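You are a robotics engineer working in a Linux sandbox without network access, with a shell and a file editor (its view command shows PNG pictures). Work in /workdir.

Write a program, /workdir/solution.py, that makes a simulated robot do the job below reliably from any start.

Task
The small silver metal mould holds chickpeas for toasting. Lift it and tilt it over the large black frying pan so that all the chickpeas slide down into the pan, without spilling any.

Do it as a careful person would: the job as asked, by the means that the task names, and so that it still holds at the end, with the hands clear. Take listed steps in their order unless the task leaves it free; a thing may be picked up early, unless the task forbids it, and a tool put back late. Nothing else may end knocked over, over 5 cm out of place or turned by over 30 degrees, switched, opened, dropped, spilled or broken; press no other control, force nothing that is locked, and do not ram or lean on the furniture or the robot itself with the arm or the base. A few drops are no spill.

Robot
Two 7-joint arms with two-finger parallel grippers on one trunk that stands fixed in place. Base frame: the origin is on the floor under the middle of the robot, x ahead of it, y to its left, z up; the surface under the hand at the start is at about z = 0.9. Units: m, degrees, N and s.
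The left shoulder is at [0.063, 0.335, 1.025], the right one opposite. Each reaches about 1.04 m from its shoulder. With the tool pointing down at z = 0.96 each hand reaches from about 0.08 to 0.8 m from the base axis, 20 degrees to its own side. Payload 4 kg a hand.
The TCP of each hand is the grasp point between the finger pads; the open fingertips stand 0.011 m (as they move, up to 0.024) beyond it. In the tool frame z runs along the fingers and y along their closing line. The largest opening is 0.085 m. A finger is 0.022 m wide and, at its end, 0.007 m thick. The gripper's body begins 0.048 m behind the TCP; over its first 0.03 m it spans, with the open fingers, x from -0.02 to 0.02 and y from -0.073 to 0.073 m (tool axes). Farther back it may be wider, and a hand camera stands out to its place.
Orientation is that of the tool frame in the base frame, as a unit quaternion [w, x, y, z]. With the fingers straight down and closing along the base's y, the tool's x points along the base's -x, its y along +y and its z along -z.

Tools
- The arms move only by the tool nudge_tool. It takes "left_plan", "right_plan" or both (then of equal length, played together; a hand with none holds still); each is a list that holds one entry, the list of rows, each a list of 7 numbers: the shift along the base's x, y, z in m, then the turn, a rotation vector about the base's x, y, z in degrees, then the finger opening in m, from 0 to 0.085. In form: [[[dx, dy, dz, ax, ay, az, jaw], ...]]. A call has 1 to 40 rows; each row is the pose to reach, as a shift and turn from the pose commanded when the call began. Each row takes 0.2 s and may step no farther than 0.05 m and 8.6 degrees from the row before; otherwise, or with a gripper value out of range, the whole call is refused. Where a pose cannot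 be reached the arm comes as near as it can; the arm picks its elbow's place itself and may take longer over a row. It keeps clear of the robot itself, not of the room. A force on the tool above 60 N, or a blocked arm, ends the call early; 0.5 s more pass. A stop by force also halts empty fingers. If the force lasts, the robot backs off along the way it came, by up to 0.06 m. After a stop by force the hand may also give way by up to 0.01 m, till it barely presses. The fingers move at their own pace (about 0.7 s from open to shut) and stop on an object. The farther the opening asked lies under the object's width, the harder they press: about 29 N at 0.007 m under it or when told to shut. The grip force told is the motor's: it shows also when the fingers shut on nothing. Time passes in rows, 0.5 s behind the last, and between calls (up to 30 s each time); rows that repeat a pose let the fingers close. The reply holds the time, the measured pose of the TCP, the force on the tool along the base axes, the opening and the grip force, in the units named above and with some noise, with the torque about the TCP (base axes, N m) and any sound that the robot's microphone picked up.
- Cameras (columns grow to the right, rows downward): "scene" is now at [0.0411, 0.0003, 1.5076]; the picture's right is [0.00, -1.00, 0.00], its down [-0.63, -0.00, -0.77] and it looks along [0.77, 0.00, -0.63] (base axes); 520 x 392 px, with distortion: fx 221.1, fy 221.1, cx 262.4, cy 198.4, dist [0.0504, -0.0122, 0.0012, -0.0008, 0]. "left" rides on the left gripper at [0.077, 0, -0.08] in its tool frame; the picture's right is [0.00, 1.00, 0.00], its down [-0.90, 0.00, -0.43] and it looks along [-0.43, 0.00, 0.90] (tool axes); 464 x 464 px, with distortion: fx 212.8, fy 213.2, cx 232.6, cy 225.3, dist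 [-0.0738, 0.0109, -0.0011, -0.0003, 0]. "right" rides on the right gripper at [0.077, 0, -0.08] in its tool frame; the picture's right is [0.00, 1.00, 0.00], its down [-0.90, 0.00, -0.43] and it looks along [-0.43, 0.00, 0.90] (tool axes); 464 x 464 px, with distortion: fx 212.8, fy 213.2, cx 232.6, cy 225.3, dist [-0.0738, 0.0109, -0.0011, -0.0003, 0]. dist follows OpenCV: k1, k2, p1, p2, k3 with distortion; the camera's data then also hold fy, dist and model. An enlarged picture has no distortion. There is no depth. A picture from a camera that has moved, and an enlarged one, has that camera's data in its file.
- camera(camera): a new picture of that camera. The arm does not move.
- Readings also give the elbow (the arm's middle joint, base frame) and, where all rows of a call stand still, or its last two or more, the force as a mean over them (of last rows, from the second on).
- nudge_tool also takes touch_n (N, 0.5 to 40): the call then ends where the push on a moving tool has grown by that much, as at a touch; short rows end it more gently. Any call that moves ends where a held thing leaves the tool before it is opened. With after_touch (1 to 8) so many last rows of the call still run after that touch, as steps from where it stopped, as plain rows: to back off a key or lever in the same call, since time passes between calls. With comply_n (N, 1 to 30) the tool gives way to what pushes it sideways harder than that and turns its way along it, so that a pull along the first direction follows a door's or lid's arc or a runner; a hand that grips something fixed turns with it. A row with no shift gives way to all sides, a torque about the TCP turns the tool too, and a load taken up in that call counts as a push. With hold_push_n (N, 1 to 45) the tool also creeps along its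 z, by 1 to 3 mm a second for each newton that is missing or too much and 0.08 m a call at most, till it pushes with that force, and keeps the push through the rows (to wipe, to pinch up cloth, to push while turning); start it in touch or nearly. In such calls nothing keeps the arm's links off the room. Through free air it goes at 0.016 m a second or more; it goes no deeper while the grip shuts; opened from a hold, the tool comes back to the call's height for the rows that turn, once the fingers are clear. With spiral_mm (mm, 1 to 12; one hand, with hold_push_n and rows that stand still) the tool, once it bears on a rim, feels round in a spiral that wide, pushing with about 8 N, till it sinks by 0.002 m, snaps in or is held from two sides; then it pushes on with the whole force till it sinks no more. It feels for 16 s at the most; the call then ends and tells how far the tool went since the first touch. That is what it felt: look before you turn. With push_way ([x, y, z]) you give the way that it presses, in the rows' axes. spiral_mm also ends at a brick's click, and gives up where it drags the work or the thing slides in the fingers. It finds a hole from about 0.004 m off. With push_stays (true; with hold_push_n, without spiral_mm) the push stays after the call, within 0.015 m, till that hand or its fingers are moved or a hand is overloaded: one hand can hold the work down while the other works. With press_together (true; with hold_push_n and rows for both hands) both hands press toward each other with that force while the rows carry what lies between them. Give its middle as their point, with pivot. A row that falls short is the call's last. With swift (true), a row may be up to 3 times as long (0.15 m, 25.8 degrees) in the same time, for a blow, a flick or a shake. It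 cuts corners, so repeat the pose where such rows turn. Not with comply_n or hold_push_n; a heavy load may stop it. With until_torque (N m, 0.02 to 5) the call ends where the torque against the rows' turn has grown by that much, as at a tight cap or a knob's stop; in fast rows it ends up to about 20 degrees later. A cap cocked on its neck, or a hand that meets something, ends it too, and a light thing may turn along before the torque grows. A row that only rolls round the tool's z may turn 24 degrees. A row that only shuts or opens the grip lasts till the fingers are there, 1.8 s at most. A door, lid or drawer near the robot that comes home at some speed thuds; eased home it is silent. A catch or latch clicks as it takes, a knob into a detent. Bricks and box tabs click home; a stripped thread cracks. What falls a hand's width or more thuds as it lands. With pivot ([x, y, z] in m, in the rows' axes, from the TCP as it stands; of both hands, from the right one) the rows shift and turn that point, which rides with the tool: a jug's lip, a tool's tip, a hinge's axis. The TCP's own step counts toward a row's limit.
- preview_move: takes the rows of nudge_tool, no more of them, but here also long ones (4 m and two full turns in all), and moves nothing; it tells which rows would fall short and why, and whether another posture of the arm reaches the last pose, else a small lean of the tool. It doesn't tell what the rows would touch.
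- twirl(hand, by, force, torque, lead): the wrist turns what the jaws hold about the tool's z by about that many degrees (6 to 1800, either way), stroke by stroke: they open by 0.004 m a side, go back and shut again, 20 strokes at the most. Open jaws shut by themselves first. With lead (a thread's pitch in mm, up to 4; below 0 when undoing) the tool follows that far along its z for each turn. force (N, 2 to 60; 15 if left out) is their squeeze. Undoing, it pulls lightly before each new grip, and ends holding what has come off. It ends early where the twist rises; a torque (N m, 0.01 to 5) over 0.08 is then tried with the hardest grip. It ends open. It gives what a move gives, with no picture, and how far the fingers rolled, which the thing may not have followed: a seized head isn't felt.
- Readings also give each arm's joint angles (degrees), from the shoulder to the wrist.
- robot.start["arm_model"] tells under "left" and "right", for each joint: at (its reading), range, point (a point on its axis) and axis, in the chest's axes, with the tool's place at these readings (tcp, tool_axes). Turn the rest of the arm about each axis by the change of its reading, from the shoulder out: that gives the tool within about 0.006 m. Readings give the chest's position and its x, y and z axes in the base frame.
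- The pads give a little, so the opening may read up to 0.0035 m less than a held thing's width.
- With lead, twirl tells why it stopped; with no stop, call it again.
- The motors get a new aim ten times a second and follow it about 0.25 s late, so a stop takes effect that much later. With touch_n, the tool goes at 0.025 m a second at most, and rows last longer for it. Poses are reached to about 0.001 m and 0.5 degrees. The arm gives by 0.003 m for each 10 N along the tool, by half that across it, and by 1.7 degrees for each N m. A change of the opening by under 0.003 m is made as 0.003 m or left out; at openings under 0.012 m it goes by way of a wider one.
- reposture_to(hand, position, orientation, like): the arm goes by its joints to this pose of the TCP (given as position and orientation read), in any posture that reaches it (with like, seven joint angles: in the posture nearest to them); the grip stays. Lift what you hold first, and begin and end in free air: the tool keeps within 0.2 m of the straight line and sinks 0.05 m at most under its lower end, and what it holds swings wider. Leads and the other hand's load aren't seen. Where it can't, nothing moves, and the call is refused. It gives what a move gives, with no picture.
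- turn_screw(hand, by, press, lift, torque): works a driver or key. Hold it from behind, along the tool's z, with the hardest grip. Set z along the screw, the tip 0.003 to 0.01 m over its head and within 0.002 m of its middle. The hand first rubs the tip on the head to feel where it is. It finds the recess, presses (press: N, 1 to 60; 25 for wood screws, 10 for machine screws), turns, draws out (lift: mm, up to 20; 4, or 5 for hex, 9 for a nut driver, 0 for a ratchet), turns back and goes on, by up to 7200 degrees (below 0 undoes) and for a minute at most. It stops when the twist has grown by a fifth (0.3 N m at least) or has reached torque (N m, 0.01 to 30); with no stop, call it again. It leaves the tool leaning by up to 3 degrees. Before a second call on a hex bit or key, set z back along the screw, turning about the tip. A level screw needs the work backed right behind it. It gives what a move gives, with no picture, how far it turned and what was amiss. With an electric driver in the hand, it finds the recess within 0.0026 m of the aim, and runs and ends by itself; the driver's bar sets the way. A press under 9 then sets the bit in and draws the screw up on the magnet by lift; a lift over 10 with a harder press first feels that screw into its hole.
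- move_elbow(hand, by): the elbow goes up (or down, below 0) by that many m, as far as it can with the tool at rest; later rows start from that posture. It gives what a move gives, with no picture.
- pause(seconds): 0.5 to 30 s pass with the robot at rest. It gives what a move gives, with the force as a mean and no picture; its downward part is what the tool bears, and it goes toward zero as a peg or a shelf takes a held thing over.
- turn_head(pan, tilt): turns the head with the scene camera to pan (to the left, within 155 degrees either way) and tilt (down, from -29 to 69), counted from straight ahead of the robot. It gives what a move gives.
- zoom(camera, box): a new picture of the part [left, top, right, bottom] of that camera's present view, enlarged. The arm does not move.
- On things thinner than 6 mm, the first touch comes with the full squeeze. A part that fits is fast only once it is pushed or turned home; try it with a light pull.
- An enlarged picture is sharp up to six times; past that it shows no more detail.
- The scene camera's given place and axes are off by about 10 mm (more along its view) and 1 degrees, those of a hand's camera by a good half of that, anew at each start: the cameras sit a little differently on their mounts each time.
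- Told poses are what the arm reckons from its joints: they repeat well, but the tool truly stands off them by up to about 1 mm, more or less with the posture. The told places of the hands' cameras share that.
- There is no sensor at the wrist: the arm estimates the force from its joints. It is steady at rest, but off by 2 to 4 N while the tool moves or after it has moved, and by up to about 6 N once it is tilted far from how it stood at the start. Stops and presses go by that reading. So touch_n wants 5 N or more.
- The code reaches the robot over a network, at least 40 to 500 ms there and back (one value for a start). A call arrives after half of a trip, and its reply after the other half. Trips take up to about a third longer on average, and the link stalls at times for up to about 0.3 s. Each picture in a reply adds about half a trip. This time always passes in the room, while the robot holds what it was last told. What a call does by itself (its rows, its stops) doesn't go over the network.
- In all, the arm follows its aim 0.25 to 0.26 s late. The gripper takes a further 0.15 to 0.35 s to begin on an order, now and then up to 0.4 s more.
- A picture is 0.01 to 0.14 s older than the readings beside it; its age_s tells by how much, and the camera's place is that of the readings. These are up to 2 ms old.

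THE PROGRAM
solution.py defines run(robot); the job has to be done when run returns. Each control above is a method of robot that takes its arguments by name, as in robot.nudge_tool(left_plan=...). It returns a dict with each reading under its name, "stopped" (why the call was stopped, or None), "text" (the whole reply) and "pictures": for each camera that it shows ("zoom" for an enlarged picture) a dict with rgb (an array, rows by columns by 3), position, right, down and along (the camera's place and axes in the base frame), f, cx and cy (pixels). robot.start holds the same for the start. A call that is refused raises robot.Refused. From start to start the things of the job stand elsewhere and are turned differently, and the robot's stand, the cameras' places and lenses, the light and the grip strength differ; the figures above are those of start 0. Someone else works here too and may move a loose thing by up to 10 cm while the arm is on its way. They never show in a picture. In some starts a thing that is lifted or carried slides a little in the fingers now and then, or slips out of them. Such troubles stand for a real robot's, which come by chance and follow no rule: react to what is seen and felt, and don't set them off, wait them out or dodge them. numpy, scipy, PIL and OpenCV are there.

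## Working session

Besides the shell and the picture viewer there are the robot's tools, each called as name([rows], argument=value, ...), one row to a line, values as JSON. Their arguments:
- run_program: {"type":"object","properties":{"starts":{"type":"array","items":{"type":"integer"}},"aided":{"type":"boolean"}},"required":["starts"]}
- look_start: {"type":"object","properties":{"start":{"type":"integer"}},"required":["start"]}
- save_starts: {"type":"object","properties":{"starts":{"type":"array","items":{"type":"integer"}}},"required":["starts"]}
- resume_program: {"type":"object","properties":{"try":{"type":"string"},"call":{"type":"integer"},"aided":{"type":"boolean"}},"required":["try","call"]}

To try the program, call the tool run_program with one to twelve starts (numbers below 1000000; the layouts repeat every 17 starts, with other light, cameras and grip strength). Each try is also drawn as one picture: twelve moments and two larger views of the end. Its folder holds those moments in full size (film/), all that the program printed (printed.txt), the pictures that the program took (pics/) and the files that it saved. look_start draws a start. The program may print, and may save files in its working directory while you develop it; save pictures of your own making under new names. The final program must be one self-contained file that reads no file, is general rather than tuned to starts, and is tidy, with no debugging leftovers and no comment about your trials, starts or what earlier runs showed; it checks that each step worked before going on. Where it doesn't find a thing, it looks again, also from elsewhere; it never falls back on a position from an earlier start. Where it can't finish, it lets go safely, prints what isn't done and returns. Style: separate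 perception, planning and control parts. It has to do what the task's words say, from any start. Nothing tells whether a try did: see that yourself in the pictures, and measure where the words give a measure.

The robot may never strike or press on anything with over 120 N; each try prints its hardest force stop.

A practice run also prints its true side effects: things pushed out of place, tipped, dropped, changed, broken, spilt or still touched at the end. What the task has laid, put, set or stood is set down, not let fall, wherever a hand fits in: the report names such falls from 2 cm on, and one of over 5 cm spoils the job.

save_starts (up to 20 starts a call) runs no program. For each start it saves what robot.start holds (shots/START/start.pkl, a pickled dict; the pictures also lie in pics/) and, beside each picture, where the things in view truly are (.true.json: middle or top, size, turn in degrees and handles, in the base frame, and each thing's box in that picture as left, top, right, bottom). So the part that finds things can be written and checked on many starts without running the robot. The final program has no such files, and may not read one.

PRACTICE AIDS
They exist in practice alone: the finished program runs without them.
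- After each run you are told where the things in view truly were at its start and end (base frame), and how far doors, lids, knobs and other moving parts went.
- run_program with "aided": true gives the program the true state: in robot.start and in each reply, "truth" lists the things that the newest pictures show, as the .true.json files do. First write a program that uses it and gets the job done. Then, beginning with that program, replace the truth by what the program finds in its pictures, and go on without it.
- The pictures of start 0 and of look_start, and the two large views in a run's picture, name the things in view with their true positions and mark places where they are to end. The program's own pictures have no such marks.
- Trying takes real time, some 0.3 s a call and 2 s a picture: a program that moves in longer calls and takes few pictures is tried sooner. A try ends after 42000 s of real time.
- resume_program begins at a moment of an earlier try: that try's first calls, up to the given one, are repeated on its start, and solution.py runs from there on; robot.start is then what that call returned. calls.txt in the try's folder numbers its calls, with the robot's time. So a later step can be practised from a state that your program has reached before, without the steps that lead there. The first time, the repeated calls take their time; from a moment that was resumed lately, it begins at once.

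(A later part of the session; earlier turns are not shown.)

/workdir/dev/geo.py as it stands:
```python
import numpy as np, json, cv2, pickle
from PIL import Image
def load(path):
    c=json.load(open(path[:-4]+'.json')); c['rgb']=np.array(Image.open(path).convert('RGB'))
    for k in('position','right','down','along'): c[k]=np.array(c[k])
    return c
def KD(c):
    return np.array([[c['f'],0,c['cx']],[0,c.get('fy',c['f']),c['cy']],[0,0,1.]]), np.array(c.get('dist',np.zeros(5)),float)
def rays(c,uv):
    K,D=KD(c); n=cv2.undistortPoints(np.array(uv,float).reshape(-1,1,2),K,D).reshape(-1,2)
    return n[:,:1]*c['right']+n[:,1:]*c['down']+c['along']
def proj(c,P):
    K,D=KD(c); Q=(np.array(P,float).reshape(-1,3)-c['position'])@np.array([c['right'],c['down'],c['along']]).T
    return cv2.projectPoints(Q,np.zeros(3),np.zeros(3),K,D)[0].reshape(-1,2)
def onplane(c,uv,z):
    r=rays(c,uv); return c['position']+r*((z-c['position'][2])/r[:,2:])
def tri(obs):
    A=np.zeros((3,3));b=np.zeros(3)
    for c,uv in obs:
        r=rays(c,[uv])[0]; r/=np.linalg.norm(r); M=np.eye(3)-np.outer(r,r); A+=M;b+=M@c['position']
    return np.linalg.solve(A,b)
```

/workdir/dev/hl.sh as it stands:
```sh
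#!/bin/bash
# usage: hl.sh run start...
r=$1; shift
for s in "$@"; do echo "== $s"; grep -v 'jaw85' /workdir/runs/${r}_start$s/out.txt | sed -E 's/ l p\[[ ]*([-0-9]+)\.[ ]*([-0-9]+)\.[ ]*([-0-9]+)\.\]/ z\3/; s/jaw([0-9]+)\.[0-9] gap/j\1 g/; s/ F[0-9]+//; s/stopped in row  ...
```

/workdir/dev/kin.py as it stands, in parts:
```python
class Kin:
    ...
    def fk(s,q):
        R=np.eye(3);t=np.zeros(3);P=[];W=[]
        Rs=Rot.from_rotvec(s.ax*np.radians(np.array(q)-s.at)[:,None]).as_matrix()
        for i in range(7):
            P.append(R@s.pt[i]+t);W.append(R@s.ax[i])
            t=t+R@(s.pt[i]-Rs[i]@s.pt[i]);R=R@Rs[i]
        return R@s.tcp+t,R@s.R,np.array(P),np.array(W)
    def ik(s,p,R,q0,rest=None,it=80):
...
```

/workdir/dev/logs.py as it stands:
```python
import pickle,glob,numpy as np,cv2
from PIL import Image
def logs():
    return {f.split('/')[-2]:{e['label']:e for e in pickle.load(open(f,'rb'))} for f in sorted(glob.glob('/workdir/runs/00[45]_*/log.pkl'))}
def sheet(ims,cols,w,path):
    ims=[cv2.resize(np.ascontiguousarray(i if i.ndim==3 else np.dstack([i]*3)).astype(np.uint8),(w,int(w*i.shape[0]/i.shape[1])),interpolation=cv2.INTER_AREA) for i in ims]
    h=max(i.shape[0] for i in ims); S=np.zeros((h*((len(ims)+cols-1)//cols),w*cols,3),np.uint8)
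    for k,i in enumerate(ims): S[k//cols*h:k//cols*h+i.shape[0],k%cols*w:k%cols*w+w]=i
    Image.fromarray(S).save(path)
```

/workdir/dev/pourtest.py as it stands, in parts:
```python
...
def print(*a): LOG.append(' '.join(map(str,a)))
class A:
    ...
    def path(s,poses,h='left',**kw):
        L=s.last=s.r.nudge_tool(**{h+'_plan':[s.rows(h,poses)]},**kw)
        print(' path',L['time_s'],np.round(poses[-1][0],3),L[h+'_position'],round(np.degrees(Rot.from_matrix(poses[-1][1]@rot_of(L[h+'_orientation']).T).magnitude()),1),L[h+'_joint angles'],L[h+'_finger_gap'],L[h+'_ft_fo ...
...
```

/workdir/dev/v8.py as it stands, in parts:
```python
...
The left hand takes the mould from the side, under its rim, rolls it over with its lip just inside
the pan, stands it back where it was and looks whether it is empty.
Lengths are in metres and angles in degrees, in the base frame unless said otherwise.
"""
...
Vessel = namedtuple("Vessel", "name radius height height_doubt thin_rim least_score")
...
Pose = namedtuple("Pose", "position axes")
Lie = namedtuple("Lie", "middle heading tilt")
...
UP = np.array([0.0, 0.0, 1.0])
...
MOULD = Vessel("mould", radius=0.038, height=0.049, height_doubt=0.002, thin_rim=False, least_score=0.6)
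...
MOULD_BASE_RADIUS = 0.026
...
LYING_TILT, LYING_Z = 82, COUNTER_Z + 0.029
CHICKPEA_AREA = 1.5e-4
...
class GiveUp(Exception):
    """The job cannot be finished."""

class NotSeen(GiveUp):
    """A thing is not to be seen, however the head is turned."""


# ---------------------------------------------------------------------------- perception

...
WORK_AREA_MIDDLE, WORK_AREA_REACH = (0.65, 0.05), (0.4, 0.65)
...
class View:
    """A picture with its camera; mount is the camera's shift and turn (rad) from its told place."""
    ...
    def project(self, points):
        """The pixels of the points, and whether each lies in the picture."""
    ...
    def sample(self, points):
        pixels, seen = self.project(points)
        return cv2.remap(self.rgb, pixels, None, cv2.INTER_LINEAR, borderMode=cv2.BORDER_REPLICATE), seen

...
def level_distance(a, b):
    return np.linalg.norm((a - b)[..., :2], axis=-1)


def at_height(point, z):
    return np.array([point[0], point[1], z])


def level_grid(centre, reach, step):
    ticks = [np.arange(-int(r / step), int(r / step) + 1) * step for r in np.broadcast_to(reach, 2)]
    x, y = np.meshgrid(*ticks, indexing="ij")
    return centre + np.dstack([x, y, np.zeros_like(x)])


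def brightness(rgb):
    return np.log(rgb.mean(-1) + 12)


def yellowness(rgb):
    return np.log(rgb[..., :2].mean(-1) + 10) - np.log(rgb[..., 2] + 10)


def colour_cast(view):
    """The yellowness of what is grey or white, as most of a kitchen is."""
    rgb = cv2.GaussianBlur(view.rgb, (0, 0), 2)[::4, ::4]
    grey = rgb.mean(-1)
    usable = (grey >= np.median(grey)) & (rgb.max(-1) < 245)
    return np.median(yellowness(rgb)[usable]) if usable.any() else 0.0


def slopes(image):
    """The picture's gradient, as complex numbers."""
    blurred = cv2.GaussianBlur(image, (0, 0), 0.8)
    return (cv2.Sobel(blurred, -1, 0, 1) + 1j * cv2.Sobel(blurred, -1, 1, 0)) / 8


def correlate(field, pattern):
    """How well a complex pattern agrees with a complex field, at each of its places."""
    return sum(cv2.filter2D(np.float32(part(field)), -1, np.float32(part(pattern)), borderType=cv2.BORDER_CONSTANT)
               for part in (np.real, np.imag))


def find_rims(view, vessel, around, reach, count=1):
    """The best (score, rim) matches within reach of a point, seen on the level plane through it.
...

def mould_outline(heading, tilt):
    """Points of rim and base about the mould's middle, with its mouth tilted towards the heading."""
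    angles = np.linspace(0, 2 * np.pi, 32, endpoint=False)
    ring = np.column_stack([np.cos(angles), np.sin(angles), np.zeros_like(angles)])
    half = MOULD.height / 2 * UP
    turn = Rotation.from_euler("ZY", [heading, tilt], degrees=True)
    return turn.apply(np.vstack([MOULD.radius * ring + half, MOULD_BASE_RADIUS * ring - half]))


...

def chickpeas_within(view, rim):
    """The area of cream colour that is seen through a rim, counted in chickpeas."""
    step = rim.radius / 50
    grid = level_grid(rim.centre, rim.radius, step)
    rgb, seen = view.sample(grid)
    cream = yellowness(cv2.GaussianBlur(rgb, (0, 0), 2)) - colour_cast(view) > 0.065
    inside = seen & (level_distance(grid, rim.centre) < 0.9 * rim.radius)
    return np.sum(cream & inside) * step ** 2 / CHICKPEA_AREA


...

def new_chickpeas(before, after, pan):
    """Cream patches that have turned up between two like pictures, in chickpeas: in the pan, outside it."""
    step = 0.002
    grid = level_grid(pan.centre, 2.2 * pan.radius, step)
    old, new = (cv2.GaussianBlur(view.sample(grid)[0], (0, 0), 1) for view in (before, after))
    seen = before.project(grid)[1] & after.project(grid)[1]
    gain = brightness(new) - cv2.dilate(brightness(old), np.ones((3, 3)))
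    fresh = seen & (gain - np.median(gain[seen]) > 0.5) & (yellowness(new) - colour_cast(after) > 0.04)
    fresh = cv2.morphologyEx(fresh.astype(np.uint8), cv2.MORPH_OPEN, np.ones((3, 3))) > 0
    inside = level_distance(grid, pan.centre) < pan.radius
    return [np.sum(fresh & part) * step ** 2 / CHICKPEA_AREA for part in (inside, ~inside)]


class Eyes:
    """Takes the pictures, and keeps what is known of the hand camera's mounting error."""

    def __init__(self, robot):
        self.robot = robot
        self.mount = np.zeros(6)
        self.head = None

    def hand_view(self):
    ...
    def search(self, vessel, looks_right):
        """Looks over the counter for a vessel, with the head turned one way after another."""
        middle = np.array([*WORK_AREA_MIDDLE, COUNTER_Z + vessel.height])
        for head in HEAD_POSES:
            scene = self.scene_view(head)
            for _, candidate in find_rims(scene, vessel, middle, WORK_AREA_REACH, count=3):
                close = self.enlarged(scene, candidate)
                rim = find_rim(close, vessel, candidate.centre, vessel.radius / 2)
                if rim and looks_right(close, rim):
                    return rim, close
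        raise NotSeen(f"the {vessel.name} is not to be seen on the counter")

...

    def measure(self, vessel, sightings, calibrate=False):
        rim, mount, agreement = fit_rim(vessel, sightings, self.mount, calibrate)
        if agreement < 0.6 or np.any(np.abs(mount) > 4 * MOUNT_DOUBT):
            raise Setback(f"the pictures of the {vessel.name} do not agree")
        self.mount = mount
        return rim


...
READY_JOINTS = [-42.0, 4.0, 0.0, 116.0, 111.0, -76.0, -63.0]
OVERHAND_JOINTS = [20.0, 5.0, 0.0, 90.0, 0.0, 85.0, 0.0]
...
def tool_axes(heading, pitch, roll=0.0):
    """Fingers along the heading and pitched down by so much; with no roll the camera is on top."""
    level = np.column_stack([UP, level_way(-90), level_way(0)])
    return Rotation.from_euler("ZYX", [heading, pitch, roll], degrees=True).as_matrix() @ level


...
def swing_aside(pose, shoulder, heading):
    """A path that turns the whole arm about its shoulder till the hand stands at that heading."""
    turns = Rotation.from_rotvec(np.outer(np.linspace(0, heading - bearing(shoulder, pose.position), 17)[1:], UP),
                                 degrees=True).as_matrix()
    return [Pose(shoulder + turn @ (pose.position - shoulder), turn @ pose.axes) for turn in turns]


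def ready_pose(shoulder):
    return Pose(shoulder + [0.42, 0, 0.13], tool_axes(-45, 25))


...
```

```bash
cd /workdir && for s in 11 22 31 16 5 20 33 36; do dev/hl.sh 029 $s | sed -E 's/^.*u1[23][0-9] [^|]*\|//; s/ y-?[0-9]+//g; s/ j[0-9]+//g' | cut -c1-900; done
```

```text
== 11
85 z1061 u19 g52.9 m[19,0,-3] t15|87 z1115 u19 g52.4 m[22,-1,-3] t26|89 z1116 u12 g52.4 m[23,-1,-2] t6|90 z1098 u12 g52.4 m[22,-1,-2] t6|91 z1080 u12 g52.4 m[22,-1,-2] t6|93 z1098 u12 g52.4 m[22,-1,-3] t6|94 z1115 u12 g52.4 m[23,-0,-2] t6|95 z1098 u12 g52.4 m[22,-1,-2] t6|97 z1080 u12 g52.4 m[22,-1,-2] t6|98 z1097 u12 g52.4 m[23,-1,-2] t6|100 z1115 u12 g52.4 m[22,-1,-2] t6|101 z1097 u12 g52.4 m[23,-1,-2] t6|103 z1080 u12 g52.4 m[22,-1,-2] t6|104 z1097 u12 g52.4 m[23,-1,-3] t6|105 z1115 u12 g52.4 m[22,-1,-3] t6|107 z1080 u12 g52.4 m[22,-2,-3] t6|109 z965 u3 g52.4 m[23,-1,-2] t10|110 z927 u19 g52.4 m[23,-1,-3] t26|[(0, array([-0.002, 0.002, -0.025]))]|
== 22
97 z1059 u19 g55.4 m[10,-1,-2] t10|98 z1059 u19 g55.4 m[11,-1,-2] t10|100 z1114 u19 g55.4 m[11,-0,-2] t10|102 z1115 u12 g55.4 m[11,-1,-2] t21|104 z1097 u12 g55.4 m[11,0,-2] t21|107 z1080 u12 g53.6 m[16,0,-5] t16|109 z1097 u12 g53.3 m[17,-0,-9] t16|112 z1114 u12 g53.3 m[18,-0,-9] t16|114 z1098 u12 g53.3 m[ 18,0,-11] t16|116 z1080 u12 g53.3 m[ 17,-0,-10] t16|118 z1097 u12 g53.3 m[ 17,-0,-10] t16|121 z1115 u12 g53.3 m[ 18,0,-10] t16|124 z1098 u12 g53.3 m[ 17,-0,-10] t16|127 z1080 u12 g53.3 m[ 17,-0,-10] t15|130 z1097 u12 g53.3 m[ 18,-1,-11] t16|132 z1114 u12 g53.3 m[ 18,-1,-11] t15|135 z1080 u12 g53.3 m[ 17,0,-11] t15|137 z966 u3 g53.3 m[ 18,-0,-10] t0|138 z929 u19 g53.3 m[ 18,0,-10] t16|[(0, array([-0.002, 0.005, -0.026]))]|
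== 31
96 z1060 u19 g62.8 m[ 1,-3,-2] t9|99 z1115 u19 g62.8 m[ 1,-3,-2] t8|101 z1116 u12 g62.8 m[ 1,-3,-1] t34|103 z1098 u12 g62.8 m[ 1,-3,-2] t35|104 z1080 u12 g62.8 m[ 1,-3,-2] t35|107 z1098 u12 g62.8 m[ 1,-2,-2] t35|109 z1116 u12 g62.8 m[ 2,-3,-1] t35|112 z1098 u12 g62.8 m[ 1,-3,-1] t35|114 z1080 u12 g62.8 m[ 1,-3,-2] t35|116 z1098 u12 g62.8 m[ 1,-3,-2] t35|118 z1116 u12 g62.8 m[ 2,-3,-2] t35|121 z1099 u12 g62.8 m[ 1,-3,-2] t35|123 z1080 u12 g62.8 m[ 1,-3,-2] t35|126 z1098 u12 g62.8 m[ 2,-3,-2] t35|127 z1115 u12 g62.8 m[ 1,-3,-2] t35|130 z1080 u12 g62.8 m[ 1,-2,-2] t35|133 z965 u3 g62.8 m[ 1,-3,-1] t21|134 z928 u19 g62.8 m[ 1,-3,-2] t8|[(0, array([-0.001, 0.003, -0.026]))]|
== 16
86 z1058 u19 g59.2 m[5,1,0] t6|88 z1058 u19 g59.2 m[5,1,0] t6|90 z1113 u19 g59.2 m[ 5,0,-1] t6|92 z1114 u12 g59.2 m[ 5,-0,-0] t25|95 z1096 u12 g59.2 m[ 6,0,-0] t25|97 z1080 u12 g59.2 m[ 5,0,-0] t25|100 z1097 u12 g59.2 m[ 5,0,-0] t25|102 z1114 u12 g59.2 m[ 5,0,-0] t25|105 z1097 u12 g65.6 m[-21,0,-3] t29|107 z1079 u12 g65.6 m[-21,1,-3] t29|109 z1097 u12 g65.6 m[-21,1,-3] t30|112 z1114 u12 g65.6 m[-21,1,-3] t30|114 z1096 u12 g65.6 m[-22,1,-3] t30|117 z1080 u12 g65.6 m[-22,1,-3] t30|120 z1096 u12 g65.2 m[-21,2,-3] t30|122 z1113 u12 g65.2 m[-21,3,-3] t31|125 z1081 u12 g65.2 m[-20,3,-4] t30|127 z965 u3 g65.2 m[-20,3,-3] t16|128 z943 u18 g65.2 m[-19,2,-4] t4|
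== 5
85 z1058 u19 g62.4 m[ 1,-3,2] t1|87 z1114 u19 g60.8 m[ 4,-2,1] t3|89 z1114 u12 g60.8 m[ 3,-2,1] t28|91 z1097 u12 g60.8 m[ 4,-2,1] t28|94 z1080 u12 g59.6 m[ 2,-2,-3] t19|95 z1083 u12 g56.4 m[-119,65,-141] t82 STOP1|
== 20
107 z1057 u19 g61.2 m[ 1,0,-0] t4|109 z1112 u19 g61.2 m[ 1,-1,-0] t4|111 z1112 u12 g61.2 m[ 1,0,-0] t27|114 z1096 u12 g57.8 m[-109,66,-228] t61 STOP7|
== 33
91 z1058 u19 g61.6 m[ 1,-0,1] t2|95 z1114 u19 g59.6 m[ 4,-1,-0] t5|96 z1114 u19 g59.6 m[ 4,-1,-0] t5|98 z1114 u12 g59.6 m[ 4,-0,-0] t26|100 z1096 u12 g59.6 m[ 5,-0,-1] t26|102 z1080 u12 g56.0 m[-127,109,-84] t52 STOP7|
== 36
87 z1058 u19 g62.7 m[-6,1,-1] t15|90 z1112 u19 g57.6 m[ 6,0,-1] t13|91 z1112 u19 g57.6 m[ 6,0,-1] t13|93 z1114 u12 g57.6 m[ 6,1,-1] t18|95 z1096 u12 g57.6 m[ 6,1,-0] t18|98 z1080 u12 g57.6 m[ 7,-0,0] t18|100 z1096 u12 g57.6 m[ 6,0,-0] t18|103 z1112 u12 g57.6 m[ 6,1,-0] t18|105 z1096 u12 g63.9 m[-8,1,-9] t13|108 z1079 u12 g63.9 m[-8,1,-8] t13|110 z1096 u12 g63.9 m[-9,1,-8] t13|112 z1112 u12 g63.6 m[-8,2,-8] t13|115 z1096 u12 g63.6 m[-8,1,-8] t13|118 z1079 u12 g63.6 m[-8,0,-8] t13|121 z1097 u12 g63.6 m[-8,2,-8] t13|123 z1112 u12 g62.7 m[-7,1,-7] t14|127 z1080 u12 g59.2 m[ 2,0,-6] t17|129 z964 u3 g59.2 m[ 2,-0,-5] t2|131 z926 u19 g59.2 m[ 2,0,-6] t14|[(6, array([-0.004, 0.005, -0.023]))]|
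```

```bash
cd /workdir && cp dev/v8.py solution.py && cat dev/kin.py; cat dev/t13.py; sed -n '6,9p;60,63p;86,103p' runs/028_start2/calls.txt; ls runs/028_start2
```

```text
class Kin:
    def __init__(s,start,h):
        m=start['arm_model'][h]; A=np.array(start['chest axes']).T; c=np.array(start['chest position'])
        s.at=np.array(m['at']); s.lim=np.array(m['range'])
        s.pt=np.array(m['point'])@A.T+c; s.ax=np.array(m['axis'])@A.T; s.ax/=np.linalg.norm(s.ax,axis=1)[:,None]
        s.tcp=A@m['tcp']+c; s.R=A@np.array(m['tool_axes']).T
    def fk(s,q):
        R=np.eye(3);t=np.zeros(3);P=[];W=[]
        Rs=Rot.from_rotvec(s.ax*np.radians(np.array(q)-s.at)[:,None]).as_matrix()
        for i in range(7):
            P.append(R@s.pt[i]+t);W.append(R@s.ax[i])
            t=t+R@(s.pt[i]-Rs[i]@s.pt[i]);R=R@Rs[i]
        return R@s.tcp+t,R@s.R,np.array(P),np.array(W)
    def ik(s,p,R,q0,rest=None,it=80):
        q=np.array(q0,float)
        for _ in range(it):
            x,Rx,P,W=s.fk(q)
            e=np.r_[p-x,0.3*Rot.from_matrix(R@Rx.T).as_rotvec()]
            J=np.vstack([np.cross(W,x-P).T,0.3*W.T]); Ji=J.T@np.linalg.inv(J@J.T+1e-4*np.eye(6))
            dq=Ji@e
            if rest is not None: dq+=(np.eye(7)-Ji@J)@(np.array([0,0,.2,0,0,0,0])*np.radians(rest-q))
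            dq*=min(1,0.3/np.abs(dq).max())
            q=np.clip(q+np.degrees(dq),s.lim[:,0],s.lim[:,1])
        return q,np.linalg.norm(e)
import sys,json,glob,pickle,numpy as np
sys.dont_write_bytecode=True
exec(open(sys.argv[1]).read())
from scipy.spatial.transform import Rotation as Rot
exec(open('base.py').read()); exec(open('kin.py').read())
print(np.abs(tool(-30,20,50)-tool_axes(-30,20,50)).max())
st=pickle.load(open('../shots/0/start.pkl','rb')); K=Kin(st,'left'); sh=K.pt[1]
def seg(p,a,b): a=np.array(a);b=np.array(b); t=np.clip((p-a)@(b-a)/((b-a)@(b-a)),0,1); return np.linalg.norm(p-a-t*(b-a))
parts=dict(cam=((.085,0,-.096),.027),kn1=((0,.064,-.055),.014),kn2=((0,-.064,-.055),.014),body=((0,0,-.12),.042),vis1=((.06,.035,-.17),.02),vis2=((.06,-.035,-.17),.02),wr=((0,0,-.2),.045),m=((.005,0,0),.04))
for s in range(17):
    T={}
    for f in glob.glob(f'../shots/{s}/**/*.true.json',recursive=True):
        j=json.load(open(f)); j=j if isinstance(j,list) else j.get('things',j)
        for t in j: T[t['name']]=t
    m=np.r_[T['flan mould']['centre'][:2],.949]; pc=np.r_[np.array(T['large frying pan']['centre'][:2])+[.015,.098],.957]
    h=grasp_heading(sh,m); plan=PourPlan(sh,Rim(pc,.148)); o=[]
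    for hh in(h-36,h+24):
        G=[plan.approach(),*plan.viewing_poses(),plan.approach(),ready_pose(sh),*mould_viewing_poses(m,h),grasp_pose(m,h,.075,.065),grasp_pose(m,h,.075),grasp_pose(m,h),grasp_pose(m,hh),grasp_pose(m,hh,0,.02),carrying_pose(sh,m),plan.approach(),plan.upright(),plan.leaning(),*plan.lowering(),*plan.tipping(),*plan.shaking_out()[:2],*plan.righting(),plan.approach(),carrying_pose(sh,m),grasp_pose(m,h),grasp_pose(m,h,.03,.085),ready_pose(sh)]
        q=np.array(READY_JOINTS); Q=[]; em=0; cl={}
        for p in straight_path(ready_pose(sh),G,.03,6):
            q,e=K.ik(*p,q,rest=np.zeros(7),it=14); Q.append(q); em=max(em,e)
            for n,(c,r) in parts.items():
                P=p.position+p.axes@c-pc
                for on,d in dict(rim=np.hypot(np.hypot(*P[:2])-.148,P[2]),turn=seg(P,(-.02,.05,-.02),(-.175,.235,.027))-.011,sauce=seg(P,(-.211,-.068,.06),(-.245,-.19,.035))-.013).items():
                    if d-r<cl.get(on,(9,))[0]: cl[on]=(d-r,n)
        o.append((np.array(Q),em,cl))
    Q=np.vstack([x[0] for x in o]); cl={k:min(x[2][k] for x in o) for k in cl}
    print(s,'h%.0f b%d'%(h,plan.pitch),((plan.spot-pc)[:2]*1000).round(),'z',[round(plan.rolled(t).position[2]*1000) for t in(73,96,119,142)],'e%.4f'%max(x[1] for x in o),'j4 %.0f-%.0f j5 %.0f/%.0f j6 %.0f j7 %.0f/%.0f'%(Q[:,3].min(),Q[:,3].max(),Q[:,4].min(),Q[:,4].max(),Q[:,5].min(),Q[:,6].min(),Q[:,6].max()),' '.join('%s:%s%.0f'%(k,v[1],v[0]*1000) for k,v in cl.items()))
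6 9.5 s camera
7 9.9 s zoom
8 21.9 s reposture_to
9 22.0 s camera
60 115.9 s nudge_tool
61 117.2 s nudge_tool
62 131.1 s reposture_to
63 131.2 s camera
86 141.5 s zoom
87 142.8 s turn_head
88 142.9 s camera
89 156.4 s reposture_to
90 156.5 s camera
91 157.7 s turn_head
92 159.7 s nudge_tool
93 159.7 s camera
94 162.0 s nudge_tool
95 163.0 s nudge_tool
96 164.0 s nudge_tool
97 167.3 s nudge_tool
98 168.4 s nudge_tool
99 170.1 s nudge_tool
100 170.9 s nudge_tool
101 171.0 s camera
102 171.3 s zoom
calls.txt
film
film.png
out.txt
pics
printed.txt
solution.py
```

```bash
cd /workdir/dev && cat > t15.py <<'E'
import sys,json,glob,pickle,numpy as np
sys.dont_write_bytecode=True
exec(open('v8.py').read())
from scipy.spatial.transform import Rotation as Rot
exec(open('kin.py').read())
st=pickle.load(open('../shots/0/start.pkl','rb')); K=Kin(st,'left'); sh=K.pt[1]
np.set_printoptions(precision=3,suppress=True,linewidth=150)
def sol(p,q): 
    q,e=K.ik(*p,q,rest=np.zeros(7)); return q
def line(qa,qb):
    P=np.array([K.fk(qa+(qb-qa)*s)[0] for s in np.linspace(0,1,41)]); a,b=P[0],P[-1]
    t=np.clip((P-a)@(b-a)/max((b-a)@(b-a),1e-9),0,1); d=np.linalg.norm(P-a-t[:,None]*(b-a),axis=1)
    return 'dev %.3f sink %.3f  min %s max %s'%(d.max(),min(a[2],b[2])-P[:,2].min(),P.min(0),P.max(0))
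if __name__=='__main__':
    qr=sol(ready_pose(sh),READY_JOINTS); print('ready',qr.round())
    s0=Pose(np.array(st['left_position']),np.diag([-1.,1,-1])); qp=np.array(st['left_joint angles'])
    for p in swing_aside(s0,sh,45): qp=sol(p,qp)
    print('park',qp.round(),K.fk(qp)[0]); print(line(qp,qr))
    for name,pose,q0 in [('turning',Pose(sh+[.33,0,.08],tool_axes(0,90)),OVERHAND_JOINTS),
        ('A',Pose(sh+[.42,0,.13],tool_axes(0,70)),OVERHAND_JOINTS),('B',Pose(sh+[.45,0,.13],tool_axes(0,60)),OVERHAND_JOINTS),('C',Pose(sh+[.40,0,.10],tool_axes(0,90)),OVERHAND_JOINTS),
        ('D',Pose(sh+[.42,0,.13],tool_axes(-20,80)),OVERHAND_JOINTS)]:
        q=sol(pose,q0); print(name,q.round(),line(q,qr))
E
python t15.py; python - <<'E'
import pickle,glob
for f in sorted(glob.glob('/workdir/shots/*/start.pkl'))[:20]:
    s=pickle.load(open(f,'rb')); print(f.split('/')[-2],s['left_position'],s['left_joint angles'],s['head pan, tilt'])
E
```

```text
ready [-42.   4.   0. 116. 111. -76. -63.]
park [-46.   3.   0.  73.   0. 103. 149.] [0.293 0.565 1.207]
dev 0.327 sink 0.000  min [0.293 0.335 1.155] max [0.596 0.826 1.316]
turning [-1.  3.  0. 93.  0. 84.  1.] dev 0.290 sink 0.003  min [0.393 0.335 1.101] max [0.639 0.579 1.252]
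A [-1.  0.  0. 90. -0. 70.  1.] dev 0.298 sink 0.000  min [0.483 0.335 1.155] max [0.647 0.555 1.293]
B [-1. -2.  0. 96. -1. 56.  1.] dev 0.260 sink 0.000  min [0.483 0.335 1.155] max [0.643 0.523 1.292]
C [-1. 12.  0. 78.  0. 90.  1.] dev 0.332 sink 0.004  min [0.463 0.335 1.121] max [0.665 0.603 1.266]
D [-4.  8.  0. 79. -4. 84. 24.] dev 0.339 sink 0.002  min [0.483 0.335 1.152] max [0.658 0.605 1.29 ]
0 [0.3391, 0.163, 1.2071] [28.2, 2.7, -2.7, 74.2, 0.1, 103.1, 149.2] [0.2, 39.3]
1 [0.3014, 0.2247, 1.2464] [56.4, -5.7, 28.2, 74.2, 2.8, 110.8, 152.7] [1.6, 34.6]
10 [0.3085, 0.5772, 1.2073] [-25.1, 5.8, 23.6, 71.1, -2.5, 103.5, -132.0] [-13.8, 40.4]
11 [0.3446, 0.1516, 1.2376] [23.6, 5.7, -9.8, 65.2, 1.0, 109.2, 147.0] [-22.5, 45.4]
12 [0.3509, 0.1343, 1.2068] [28.8, 6.3, -5.7, 70.3, 0.6, 103.4, 145.6] [-5.0, 50.3]
13 [0.3389, 0.163, 1.2071] [32.5, 2.5, 2.0, 74.3, -0.1, 103.1, 149.4] [-7.9, 44.3]
14 [0.3402, 0.1607, 1.2068] [23.9, 3.1, -7.6, 73.8, 0.4, 103.1, 148.6] [-7.8, 36.1]
15 [0.2979, 0.5871, 1.2073] [-26.1, 5.8, 25.1, 71.1, -2.6, 103.5, -129.4] [-2.2, 44.1]
16 [0.2941, 0.5906, 1.2068] [-36.7, 5.8, 13.7, 70.8, -1.4, 103.5, -130.1] [-6.5, 28.2]
2 [0.3226, 0.1934, 1.2069] [40.6, -1.8, 12.8, 78.7, 0.4, 103.0, 152.3] [0.3, 32.2]
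3 [0.3559, 0.1193, 1.2068] [29.4, 8.2, -7.2, 68.1, 1.0, 103.8, 143.8] [-15.0, 45.9]
4 [0.3666, 0.084, 1.2071] [32.9, 12.6, -8.0, 62.6, 1.8, 104.9, 139.7] [-13.5, 44.3]
5 [0.3274, 0.1838, 1.2403] [29.5, 1.2, 1.0, 69.5, 0.0, 109.4, 151.7] [-1.9, 47.9]
6 [0.3428, 0.1543, 1.2067] [29.5, 3.7, -2.3, 73.1, 0.2, 103.2, 148.2] [-3.8, 40.1]
7 [0.3354, 0.171, 1.2357] [30.4, 2.7, 0.7, 68.8, 0.0, 108.5, 150.3] [-19.1, 45.7]
8 [0.3385, 0.1628, 1.2069] [30.6, 2.5, -0.2, 74.4, 0.0, 103.0, 149.5] [-15.8, 48.1]
9 [0.3016, 0.2249, 1.2412] [54.9, -5.8, 26.8, 75.3, 2.8, 109.9, 152.8] [-3.8, 48.7]
```

```bash
cd /workdir/dev && cp v8.py v9.py && python - <<'E'
import re
s=open('v9.py').read()
def sub(old,new):
    global s
    assert s.count(old)==1,(s.count(old),old[:60]); s=s.replace(old,new)
def cut(a,b,new):
    global s
    i=s.index(a); j=s.index(b,i); s=s[:i]+new+s[j:]

sub('''the pan, stands it back where it was and looks whether it is empty.
''','''the pan, stands it back where it was and looks whether it is empty. A mould that slips out of the
fingers is looked for, and is stood up again if it has fallen over.
''')
cut('class NotSeen','# -------','')
cut('def mould_outline','def chickpeas_within','''def bright_outline(heading, tilt):
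    """Points about the mould's middle that span what looks bright of it, with its mouth tilted so.

    Upside down, that is its base alone.
    """
    angles = np.linspace(0, 2 * np.pi, 32, endpoint=False)
    ring = np.column_stack([np.cos(angles), np.sin(angles), np.zeros_like(angles)])
    base, rim = MOULD_BASE_RADIUS * ring - MOULD.height / 2 * UP, MOULD.radius * ring + MOULD.height / 2 * UP
    return Rotation.from_euler("ZY", [heading, tilt], degrees=True).apply(base if tilt == 180 else np.vstack([base, rim]))


def find_fallen_mould(view, around, reach):
    """How the mould lies near a point, on its side or upside down, or None.

    It is known by the share of its outline along which bright metal meets the darker counter.
    """
    around, step, half = at_height(around, LYING_Z), 0.001, 70
    grid = level_grid(around, reach + half * step, step)
    rgb, seen = view.sample(grid)
    grey = brightness(rgb)
    slope = slopes(grey) * seen
    edges = slope / np.sqrt(np.abs(slope) ** 2 + 0.04 ** 2)
    possible = (level_distance(grid, around) < reach) & (cv2.blur(grey, (25, 25)) > np.median(grey) + 0.3)
    matches = []
    for heading, tilt in [(0, 180)] + [(heading, LYING_TILT) for heading in range(0, 360, 4)]:
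        rays = around + bright_outline(heading, tilt) - view.position
        shadow = view.position + rays * (LYING_Z - view.position[2]) / rays[:, 2:] - around
        shape = np.zeros((2 * half + 1,) * 2, np.float32)
        cv2.fillConvexPoly(shape, cv2.convexHull(np.int32(np.round(shadow[:, 1::-1] / step)) + half), 1)
        outline = slopes(shape)
        score = correlate(edges, outline / np.abs(outline).sum()) * possible
        best = np.unravel_index(np.argmax(score), score.shape)
        matches.append((score[best], Lie(grid[best], heading, tilt)))
    score, lie = max(matches, key=lambda match: match[0])
    print(f"debug fallen {score:.2f} {(lie.middle * 1000).round()} {lie.heading} {lie.tilt} down {matches[0][0]:.2f}")
    return lie if score > 0.45 else None


''')
cut('def new_chickpeas','class Eyes','''def has_brightened(before, after, grid):
    """The points of the grid that are much brighter in the later of two like pictures."""
    old, new = (cv2.GaussianBlur(brightness(view.sample(grid)[0]), (0, 0), 1) for view in (before, after))
    seen = before.project(grid)[1] & after.project(grid)[1]
    gain = new - cv2.dilate(old, np.ones((3, 3)))
    return seen & (gain - np.median(gain[seen]) > 0.5)


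def new_chickpeas(before, after, pan):
    """Cream patches that have turned up between two like pictures, in chickpeas: in the pan, outside it."""
    step = 0.002
    grid = level_grid(pan.centre, 2.2 * pan.radius, step)
    cream = yellowness(cv2.GaussianBlur(after.sample(grid)[0], (0, 0), 1)) - colour_cast(after) > 0.04
    fresh = cv2.morphologyEx(np.uint8(cream & has_brightened(before, after, grid)), cv2.MORPH_OPEN, np.ones((3, 3))) > 0
    inside = level_distance(grid, pan.centre) < pan.radius
    return [np.sum(fresh & part) * step ** 2 / CHICKPEA_AREA for part in (inside, ~inside)]


def newcomers(before, after, pan):
    """The places outside the pan where something bright has turned up between two like pictures, clearest first."""
    step = 0.003
    grid = level_grid(np.array([*WORK_AREA_MIDDLE, LYING_Z]), WORK_AREA_REACH, step)
    fresh = has_brightened(before, after, grid) & (level_distance(grid, pan.centre) > pan.radius)
    share = cv2.GaussianBlur(np.float32(fresh), (0, 0), 0.5 * MOULD.radius / step)
    places = []
    while share.max() > 0.1 and len(places) < 3:
        print(f"debug new {share.max():.2f} {(grid[np.unravel_index(np.argmax(share), share.shape)] * 1000).round()}")
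        places.append(grid[np.unravel_index(np.argmax(share), share.shape)])
        share[level_distance(grid, places[-1]) < 2 * MOULD.radius] = 0
    return places


''')
cut('        raise NotSeen(f"the {vessel.name}','    def measure(self','''        raise GiveUp(f"the {vessel.name} is not to be seen on the counter")

''')
open('v9.py','w').write(s)
E
cat > t16.py <<'E'
import sys,glob,json; sys.dont_write_bytecode=True
import numpy as np, v9 as S
from geo import load
truth={2:(424,298),6:(428,235),5:(597,409),8:(417,83),10:(680,259),14:(753,198),16:(880,290),11:None}
for s,t in truth.items():
    d=f'../runs/028_start{s}/pics/'; sc=sorted(glob.glob(d+'*_scene.png')); V=[S.View(load(f)) for f in sc]
    ok=[(f,v) for f,v in zip(sc,V) if abs(v.axes[2][1])<.01 and abs(v.axes[2][2]+np.sin(np.radians(42)))<.01 and not f.endswith('000_scene.png')]
    b=ok[0][1]; pan=S.find_rims(b,S.PAN,np.array([.8,-.18,.957]),.15)[0][1]
    print('==',s,t,[f[-13:-10] for f,_ in ok][:12])
    for f,v in [x for x in ok if int(x[0][-13:-10])>50][:2]:
        print(f[-13:-10]); S.newcomers(b,v,pan)
for f in ['2/pics/112','6/pics/101','6/pics/150','5/pics/097','8/pics/097','10/pics/099','11/pics/094','11/pics/143','11/pics/190']:
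    v=S.View(load(f'../runs/028_start{f}_left.png')); print(f,end=' '); S.find_fallen_mould(v,v.position,.07); print('   rim %.2f'%S.find_rims(v,S.MOULD,S.at_height(v.position,.949),.07)[0][0])
E
python t16.py
```

```text
== 2 (424, 298) ['005', '007', '011', '019', '053', '060', '081', '106', '109', '122']
053
debug new 0.83 [746. 545. 929.]
debug new 0.30 [707. 611. 929.]
060
debug new 1.00 [683. 299. 929.]
debug new 1.00 [797. 224. 929.]
debug new 1.00 [647. 398. 929.]
== 6 (428, 235) ['005', '007', '011', '019', '044', '049', '070', '095', '098', '119', '144', '147']
070
debug new 0.79 [620. 224. 929.]
095
debug new 0.80 [617. 224. 929.]
debug new 0.16 [920. 212. 929.]
debug new 0.10 [884. -67. 929.]
== 5 (597, 409) ['005', '007', '011', '019', '040', '045', '066', '091', '094', '109']
066
debug new 0.88 [626. 437. 929.]
091
debug new 0.89 [626. 437. 929.]
debug new 0.45 [ 950. -598.  929.]
debug new 0.36 [953. 137. 929.]
== 8 (417, 83) ['005', '007', '011', '019', '040', '045', '066', '091', '094', '120']
066
debug new 0.81 [413.  80. 929.]
091
debug new 0.81 [413.  80. 929.]
== 10 (680, 259) ['005', '007', '011', '019', '041', '046', '068', '093', '096', '122']
068
debug new 0.83 [704. 284. 929.]
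093
debug new 0.83 [707. 287. 929.]
debug new 0.13 [1031.  -19.  929.]
== 14 (753, 198) ['005', '007', '011', '019', '046', '051', '072', '091', '103', '115', '127', '139']
051
debug new 1.00 [641. 317. 929.]
debug new 1.00 [713. 287. 929.]
debug new 1.00 [791. 152. 929.]
072
debug new 0.84 [788. 209. 929.]
== 16 (880, 290) ['005', '007', '011', '019', '044', '049', '068', '093', '103']
068
debug new 0.64 [902. 296. 929.]
093
debug new 0.64 [899. 296. 929.]
debug new 0.32 [1010. -598.  929.]
debug new 0.30 [1049.  227.  929.]
== 11 None ['005', '007', '011', '019', '040', '046', '063', '088', '091', '112', '137', '140']
063
088
2/pics/112 debug fallen 0.37 [425. 298. 929.] 0 180 down 0.37
   rim 0.33
6/pics/101 debug fallen 0.57 [624. 232. 929.] 176 82 down 0.55
   rim 0.36
6/pics/150 debug fallen 0.88 [433. 241. 929.] 0 180 down 0.88
   rim 0.37
5/pics/097 debug fallen 0.58 [591. 404. 929.] 0 180 down 0.58
   rim 0.34
8/pics/097 debug fallen 0.75 [413.  82. 929.] 0 180 down 0.75
   rim 0.34
10/pics/099 debug fallen 0.71 [670. 258. 929.] 292 82 down 0.61
   rim 0.39
11/pics/094 debug fallen 0.34 [548. -15. 929.] 268 82 down 0.20
   rim 0.38
11/pics/143 debug fallen 0.33 [548. -15. 929.] 268 82 down 0.14
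   rim 0.40
11/pics/190 debug fallen 0.35 [549. -15. 929.] 272 82 down 0.18
   rim 0.40
```

```bash
cd /workdir/dev && python - <<'E'
s=open('v9.py').read()
s=s.replace("around, step, half = at_height(around, LYING_Z), 0.001, 70","around, step, half = at_height(around, LYING_Z), STEP, int(.07/STEP)").replace("cv2.blur(grey, (25, 25))","cv2.blur(grey, (int(.025/STEP),)*2)")
s=s.replace('''down {matches[0][0]:.2f}")''','''down {matches[0][0]:.2f} lying {max(m[0] for m in matches[1:]):.2f} {max(matches[1:],key=lambda m:m[0])[1].heading}")''')
open('/tmp/v9x.py','w').write(s)
E
cat > t17.py <<'E'
import sys,glob,json; sys.dont_write_bytecode=True; sys.path.insert(0,'/tmp')
import numpy as np, v9x as S
from geo import load
for S.STEP in (.0015,.002,.003):
  print(S.STEP)
  for f in ['2/pics/112','6/pics/150','6/pics/101','5/pics/097','8/pics/097','10/pics/099','11/pics/094','11/pics/143']:
    v=S.View(load(f'../runs/028_start{f}_left.png')); print(f,end=' '); S.find_fallen_mould(v,v.position,.07)
E
python t17.py
```

```text
0.0015
2/pics/112 debug fallen 0.41 [382. 350. 929.] 72 82 down 0.38 lying 0.41 72
6/pics/150 debug fallen 0.85 [432. 240. 929.] 0 180 down 0.85 lying 0.39 184
6/pics/101 debug fallen 0.63 [628. 232. 929.] 0 180 down 0.63 lying 0.57 104
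5/pics/097 debug fallen 0.65 [592. 404. 929.] 0 180 down 0.65 lying 0.56 312
8/pics/097 debug fallen 0.79 [414.  83. 929.] 0 180 down 0.79 lying 0.60 332
10/pics/099 debug fallen 0.77 [669. 258. 929.] 296 82 down 0.74 lying 0.77 296
11/pics/094 debug fallen 0.33 [549. -16. 929.] 268 82 down 0.22 lying 0.33 268
11/pics/143 debug fallen 0.31 [547. -15. 929.] 268 82 down 0.17 lying 0.31 268
0.002
2/pics/112 debug fallen 0.46 [384. 353. 929.] 68 82 down 0.40 lying 0.46 68
6/pics/150 debug fallen 0.82 [433. 240. 929.] 0 180 down 0.82 lying 0.42 188
6/pics/101 debug fallen 0.65 [624. 232. 929.] 0 180 down 0.65 lying 0.58 100
5/pics/097 debug fallen 0.71 [592. 403. 929.] 0 180 down 0.71 lying 0.57 308
8/pics/097 debug fallen 0.82 [414.  82. 929.] 0 180 down 0.82 lying 0.58 328
10/pics/099 debug fallen 0.81 [669. 260. 929.] 0 180 down 0.81 lying 0.80 296
11/pics/094 debug fallen 0.31 [548. -15. 929.] 268 82 down 0.19 lying 0.31 268
11/pics/143 debug fallen 0.28 [533. -35. 929.] 212 82 down 0.18 lying 0.28 212
0.003
2/pics/112 debug fallen 0.48 [385. 355. 929.] 64 82 down 0.43 lying 0.48 64
6/pics/150 debug fallen 0.75 [434. 240. 929.] 0 180 down 0.75 lying 0.45 180
6/pics/101 debug fallen 0.74 [626. 232. 929.] 0 180 down 0.74 lying 0.64 176
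5/pics/097 debug fallen 0.73 [593. 404. 929.] 0 180 down 0.73 lying 0.55 32
8/pics/097 debug fallen 0.80 [414.  81. 929.] 0 180 down 0.80 lying 0.58 148
10/pics/099 debug fallen 0.85 [669. 260. 929.] 0 180 down 0.85 lying 0.76 292
11/pics/094 debug fallen 0.30 [538. -28. 929.] 96 82 down 0.21 lying 0.30 96
11/pics/143 debug fallen 0.31 [535. -33. 929.] 208 82 down 0.22 lying 0.31 208
```

```bash
cd /workdir/dev && cat > t18.py <<'E'
import sys,glob,json; sys.dont_write_bytecode=True
import numpy as np, v9 as S, cv2
from geo import load
from logs import sheet
ims=[]
for f,c,h,t in [('2/pics/112',(425,298),0,180),('6/pics/150',(433,241),0,180),('6/pics/101',(624,230),176,82),('5/pics/097',(593,403),24,82),('8/pics/097',(413,82),328,82),('10/pics/099',(670,258),296,82)]:
    v=S.View(load(f'../runs/028_start{f}_left.png')); c=np.r_[np.array(c)/1000,.929]; print(f,v.position.round(3),v.focal,v.axes[2].round(2))
    g=S.level_grid(c,.07,.0004); rgb,_=v.sample(g); im=rgb.astype(np.uint8).copy()
    rays=c+S.bright_outline(h,t)-v.position; sh=v.position+rays*(.929-v.position[2])/rays[:,2:]-c
    cv2.polylines(im,[cv2.convexHull(np.int32(np.round(sh[:,1::-1]/.0004))+175)],True,(255,0,0),1); ims.append(im)
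sheet(ims,6,260,'/tmp/a.png')
E
python t18.py
```

```text
2/pics/112 [0.412 0.295 1.14 ] [212.8 213.2] [ 0.02 -0.11 -0.99]
6/pics/150 [0.413 0.222 1.141] [212.8 213.2] [-0.   -0.11 -0.99]
6/pics/101 [0.614 0.214 1.141] [212.8 213.2] [ 0.08 -0.09 -0.99]
5/pics/097 [0.608 0.425 1.14 ] [212.8 213.2] [ 0.1  -0.05 -0.99]
8/pics/097 [0.408 0.078 1.139] [212.8 213.2] [-0.02 -0.11 -0.99]
10/pics/099 [0.699 0.284 1.14 ] [212.8 213.2] [ 0.09 -0.06 -0.99]
```

View /tmp/a.png

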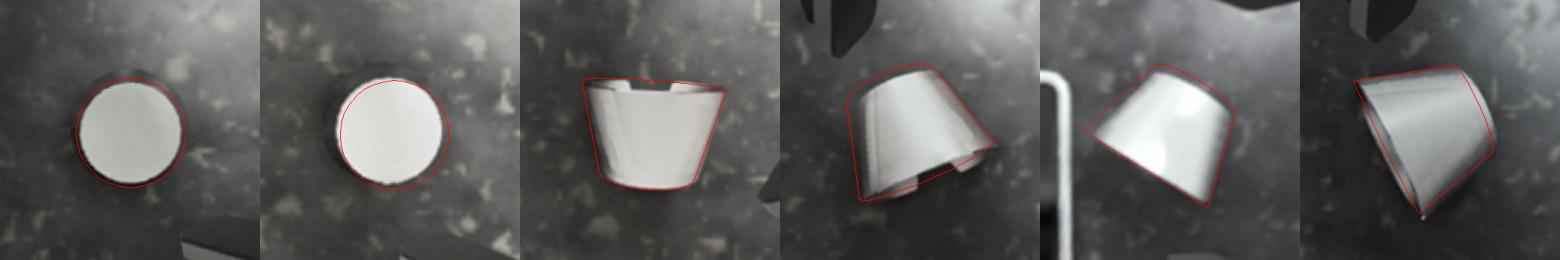

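```bash
cd /workdir/dev && python - <<'E'
s=open('v9.py').read()
i=s.index('def find_fallen_mould'); j=s.index('def chickpeas_within')
s=s[:i]+'''def find_fallen_mould(view, around, reach):
    """How the mould lies near a point, on its side or upside down, or None; it is brighter than the counter."""
    around, step, half = at_height(around, LYING_Z), 0.001, 54
    grid = level_grid(around, reach + half * step, step)
    grey = brightness(view.sample(grid)[0])
    matches = []
    for heading, tilt in [(0, 180)] + [(heading, LYING_TILT) for heading in range(0, 360, 3)]:
        rays = around + bright_outline(heading, tilt) - view.position
        shadow = view.position + rays * (LYING_Z - view.position[2]) / rays[:, 2:] - around
        shape = np.zeros((2 * half + 1,) * 2, np.float32)
        cv2.fillConvexPoly(shape, cv2.convexHull(np.int32(np.round(shadow[:, 1::-1] / step)) + half), 1)
        _, score, _, (column, row) = cv2.minMaxLoc(cv2.matchTemplate(grey, shape, cv2.TM_CCOEFF_NORMED))
        matches.append((score, Lie(grid[row + half, column + half], heading, tilt)))
    score, lie = max(matches, key=lambda match: match[0])
    print(f"debug fallen {score:.2f} {(lie.middle * 1000).round()} {lie.heading} {lie.tilt} down {matches[0][0]:.2f} lying {max(m[0] for m in matches[1:]):.2f} other {max(m[0] for m in matches[1:] if abs((m[1].heading-lie.heading+180)%360-180)>30):.2f}")
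    return lie if score > 0.6 else None


'''+s[j:]
open('v9.py','w').write(s)
E
cat > t17.py <<'E'
import sys,glob,json,time; sys.dont_write_bytecode=True
import numpy as np, v9 as S
from geo import load
for f in ['2/pics/112','6/pics/150','6/pics/101','5/pics/097','8/pics/097','10/pics/099','11/pics/094','11/pics/143','11/pics/190']:
    v=S.View(load(f'../runs/028_start{f}_left.png')); print(f,end=' '); t=time.time(); S.find_fallen_mould(v,v.position,.07)
print(time.time()-t)
v=S.View(load(f'../runs/028_start14/pics/082_left.png')); S.find_fallen_mould(v,np.array([.753,.198,.9]),.05)
E
python t17.py
```

```text
2/pics/112 debug fallen 0.65 [425. 299. 929.] 0 180 down 0.65 lying 0.58 other 0.58
6/pics/150 debug fallen 0.83 [433. 241. 929.] 0 180 down 0.83 lying 0.68 other 0.68
6/pics/101 debug fallen 0.79 [624. 235. 929.] 180 82 down 0.77 lying 0.79 other 0.74
5/pics/097 debug fallen 0.68 [592. 404. 929.] 0 180 down 0.68 lying 0.67 other 0.66
8/pics/097 debug fallen 0.76 [413.  83. 929.] 0 180 down 0.76 lying 0.73 other 0.73
10/pics/099 debug fallen 0.75 [669. 257. 929.] 294 82 down 0.73 lying 0.75 other 0.73
11/pics/094 debug fallen 0.35 [534. -12. 929.] 87 82 down 0.31 lying 0.35 other 0.35
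11/pics/143 debug fallen 0.34 [531. -17. 929.] 33 82 down 0.30 lying 0.34 other 0.33
11/pics/190 debug fallen 0.36 [538. -11. 929.] 87 82 down 0.32 lying 0.36 other 0.36
0.09427642822265625
debug fallen 0.89 [761. 197. 929.] 9 82 down 0.80 lying 0.89 other 0.87
```

```bash
cd /workdir/dev && cat > t17.py <<'E'
import sys,glob,json,time; sys.dont_write_bytecode=True
import numpy as np, v9 as S, cv2
from v9 import *
from geo import load
BASE=Vessel("base",.025,.049,0,False,.7)
def lying(view,around,reach,step,scales,soft):
    around=at_height(around,LYING_Z); half=int(.06/step)
    grid=level_grid(around,reach+half*step,step); rgb,seen=view.sample(grid); slope=slopes(brightness(rgb))*seen
    edges=slope/np.sqrt(np.abs(slope)**2+soft**2); M=[]
    for heading in range(0,360,4):
      for sc in scales:
        rays=around+sc*bright_outline(heading,82)-view.position
        shadow=view.position+rays*(LYING_Z-view.position[2])/rays[:,2:]-around
        shape=np.zeros((2*half+1,)*2,np.float32); cv2.fillConvexPoly(shape,cv2.convexHull(np.int32(np.round(shadow[:,1::-1]/step))+half),1)
        o=slopes(shape); score=correlate(edges,o/np.abs(o).sum()); score[level_distance(grid,around)>reach]=-1
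        b=np.unravel_index(np.argmax(score),score.shape); M.append((score[b],heading,sc,grid[b]))
    m=max(M,key=lambda m:m[0]); other=max(x[0] for x in M if abs((x[1]-m[1]+180)%360-180)>30)
    return '%.2f/%.2f h%d s%.2f %s'%(m[0],other,m[1],m[2],(m[3][:2]*1000).round())
for f,h in [('2/pics/112','-'),('6/pics/150','-'),('6/pics/101',176),('5/pics/097',26),('8/pics/097',328),('10/pics/099',296),('11/pics/094','x'),('11/pics/143','x')]:
    v=S.View(load(f'../runs/028_start{f}_left.png')); c=at_height(v.position,.949)
    print(f,h,'base %.2f rim %.2f'%(find_rims(v,BASE,c,.07)[0][0],find_rims(v,MOULD,c,.07)[0][0]),'|',lying(v,c,.07,.0015,(.88,.92,.96,1,1.04),.04),'|',lying(v,c,.07,.002,(.95,),.06))
E
python t17.py
```

```text
2/pics/112 - base 0.95 rim 0.33 | 0.44/0.43 h180 s1.04 [377. 349.] | 0.36/0.36 h76 s0.95 [382. 351.]
6/pics/150 - base 0.96 rim 0.37 | 0.60/0.59 h152 s0.88 [432. 241.] | 0.48/0.44 h44 s0.95 [435. 244.]
6/pics/101 176 base 0.52 rim 0.36 | 0.83/0.61 h176 s0.92 [626. 232.] | 0.76/0.60 h176 s0.95 [626. 232.]
5/pics/097 26 base 0.55 rim 0.34 | 0.88/0.66 h20 s0.88 [592. 405.] | 0.72/0.53 h24 s0.95 [594. 405.]
8/pics/097 328 base 0.59 rim 0.34 | 0.94/0.68 h328 s0.88 [414.  81.] | 0.79/0.57 h332 s0.95 [414.  80.]
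10/pics/099 296 base 0.49 rim 0.39 | 0.85/0.71 h296 s0.88 [666. 260.] | 0.83/0.71 h292 s0.95 [669. 258.]
11/pics/094 x base 0.35 rim 0.38 | 0.52/0.47 h88 s0.88 [652. -58.] | 0.46/0.41 h88 s0.95 [656. -59.]
11/pics/143 x base 0.37 rim 0.40 | 0.49/0.49 h88 s1.00 [607. -60.] | 0.45/0.42 h88 s0.95 [607. -59.]
```

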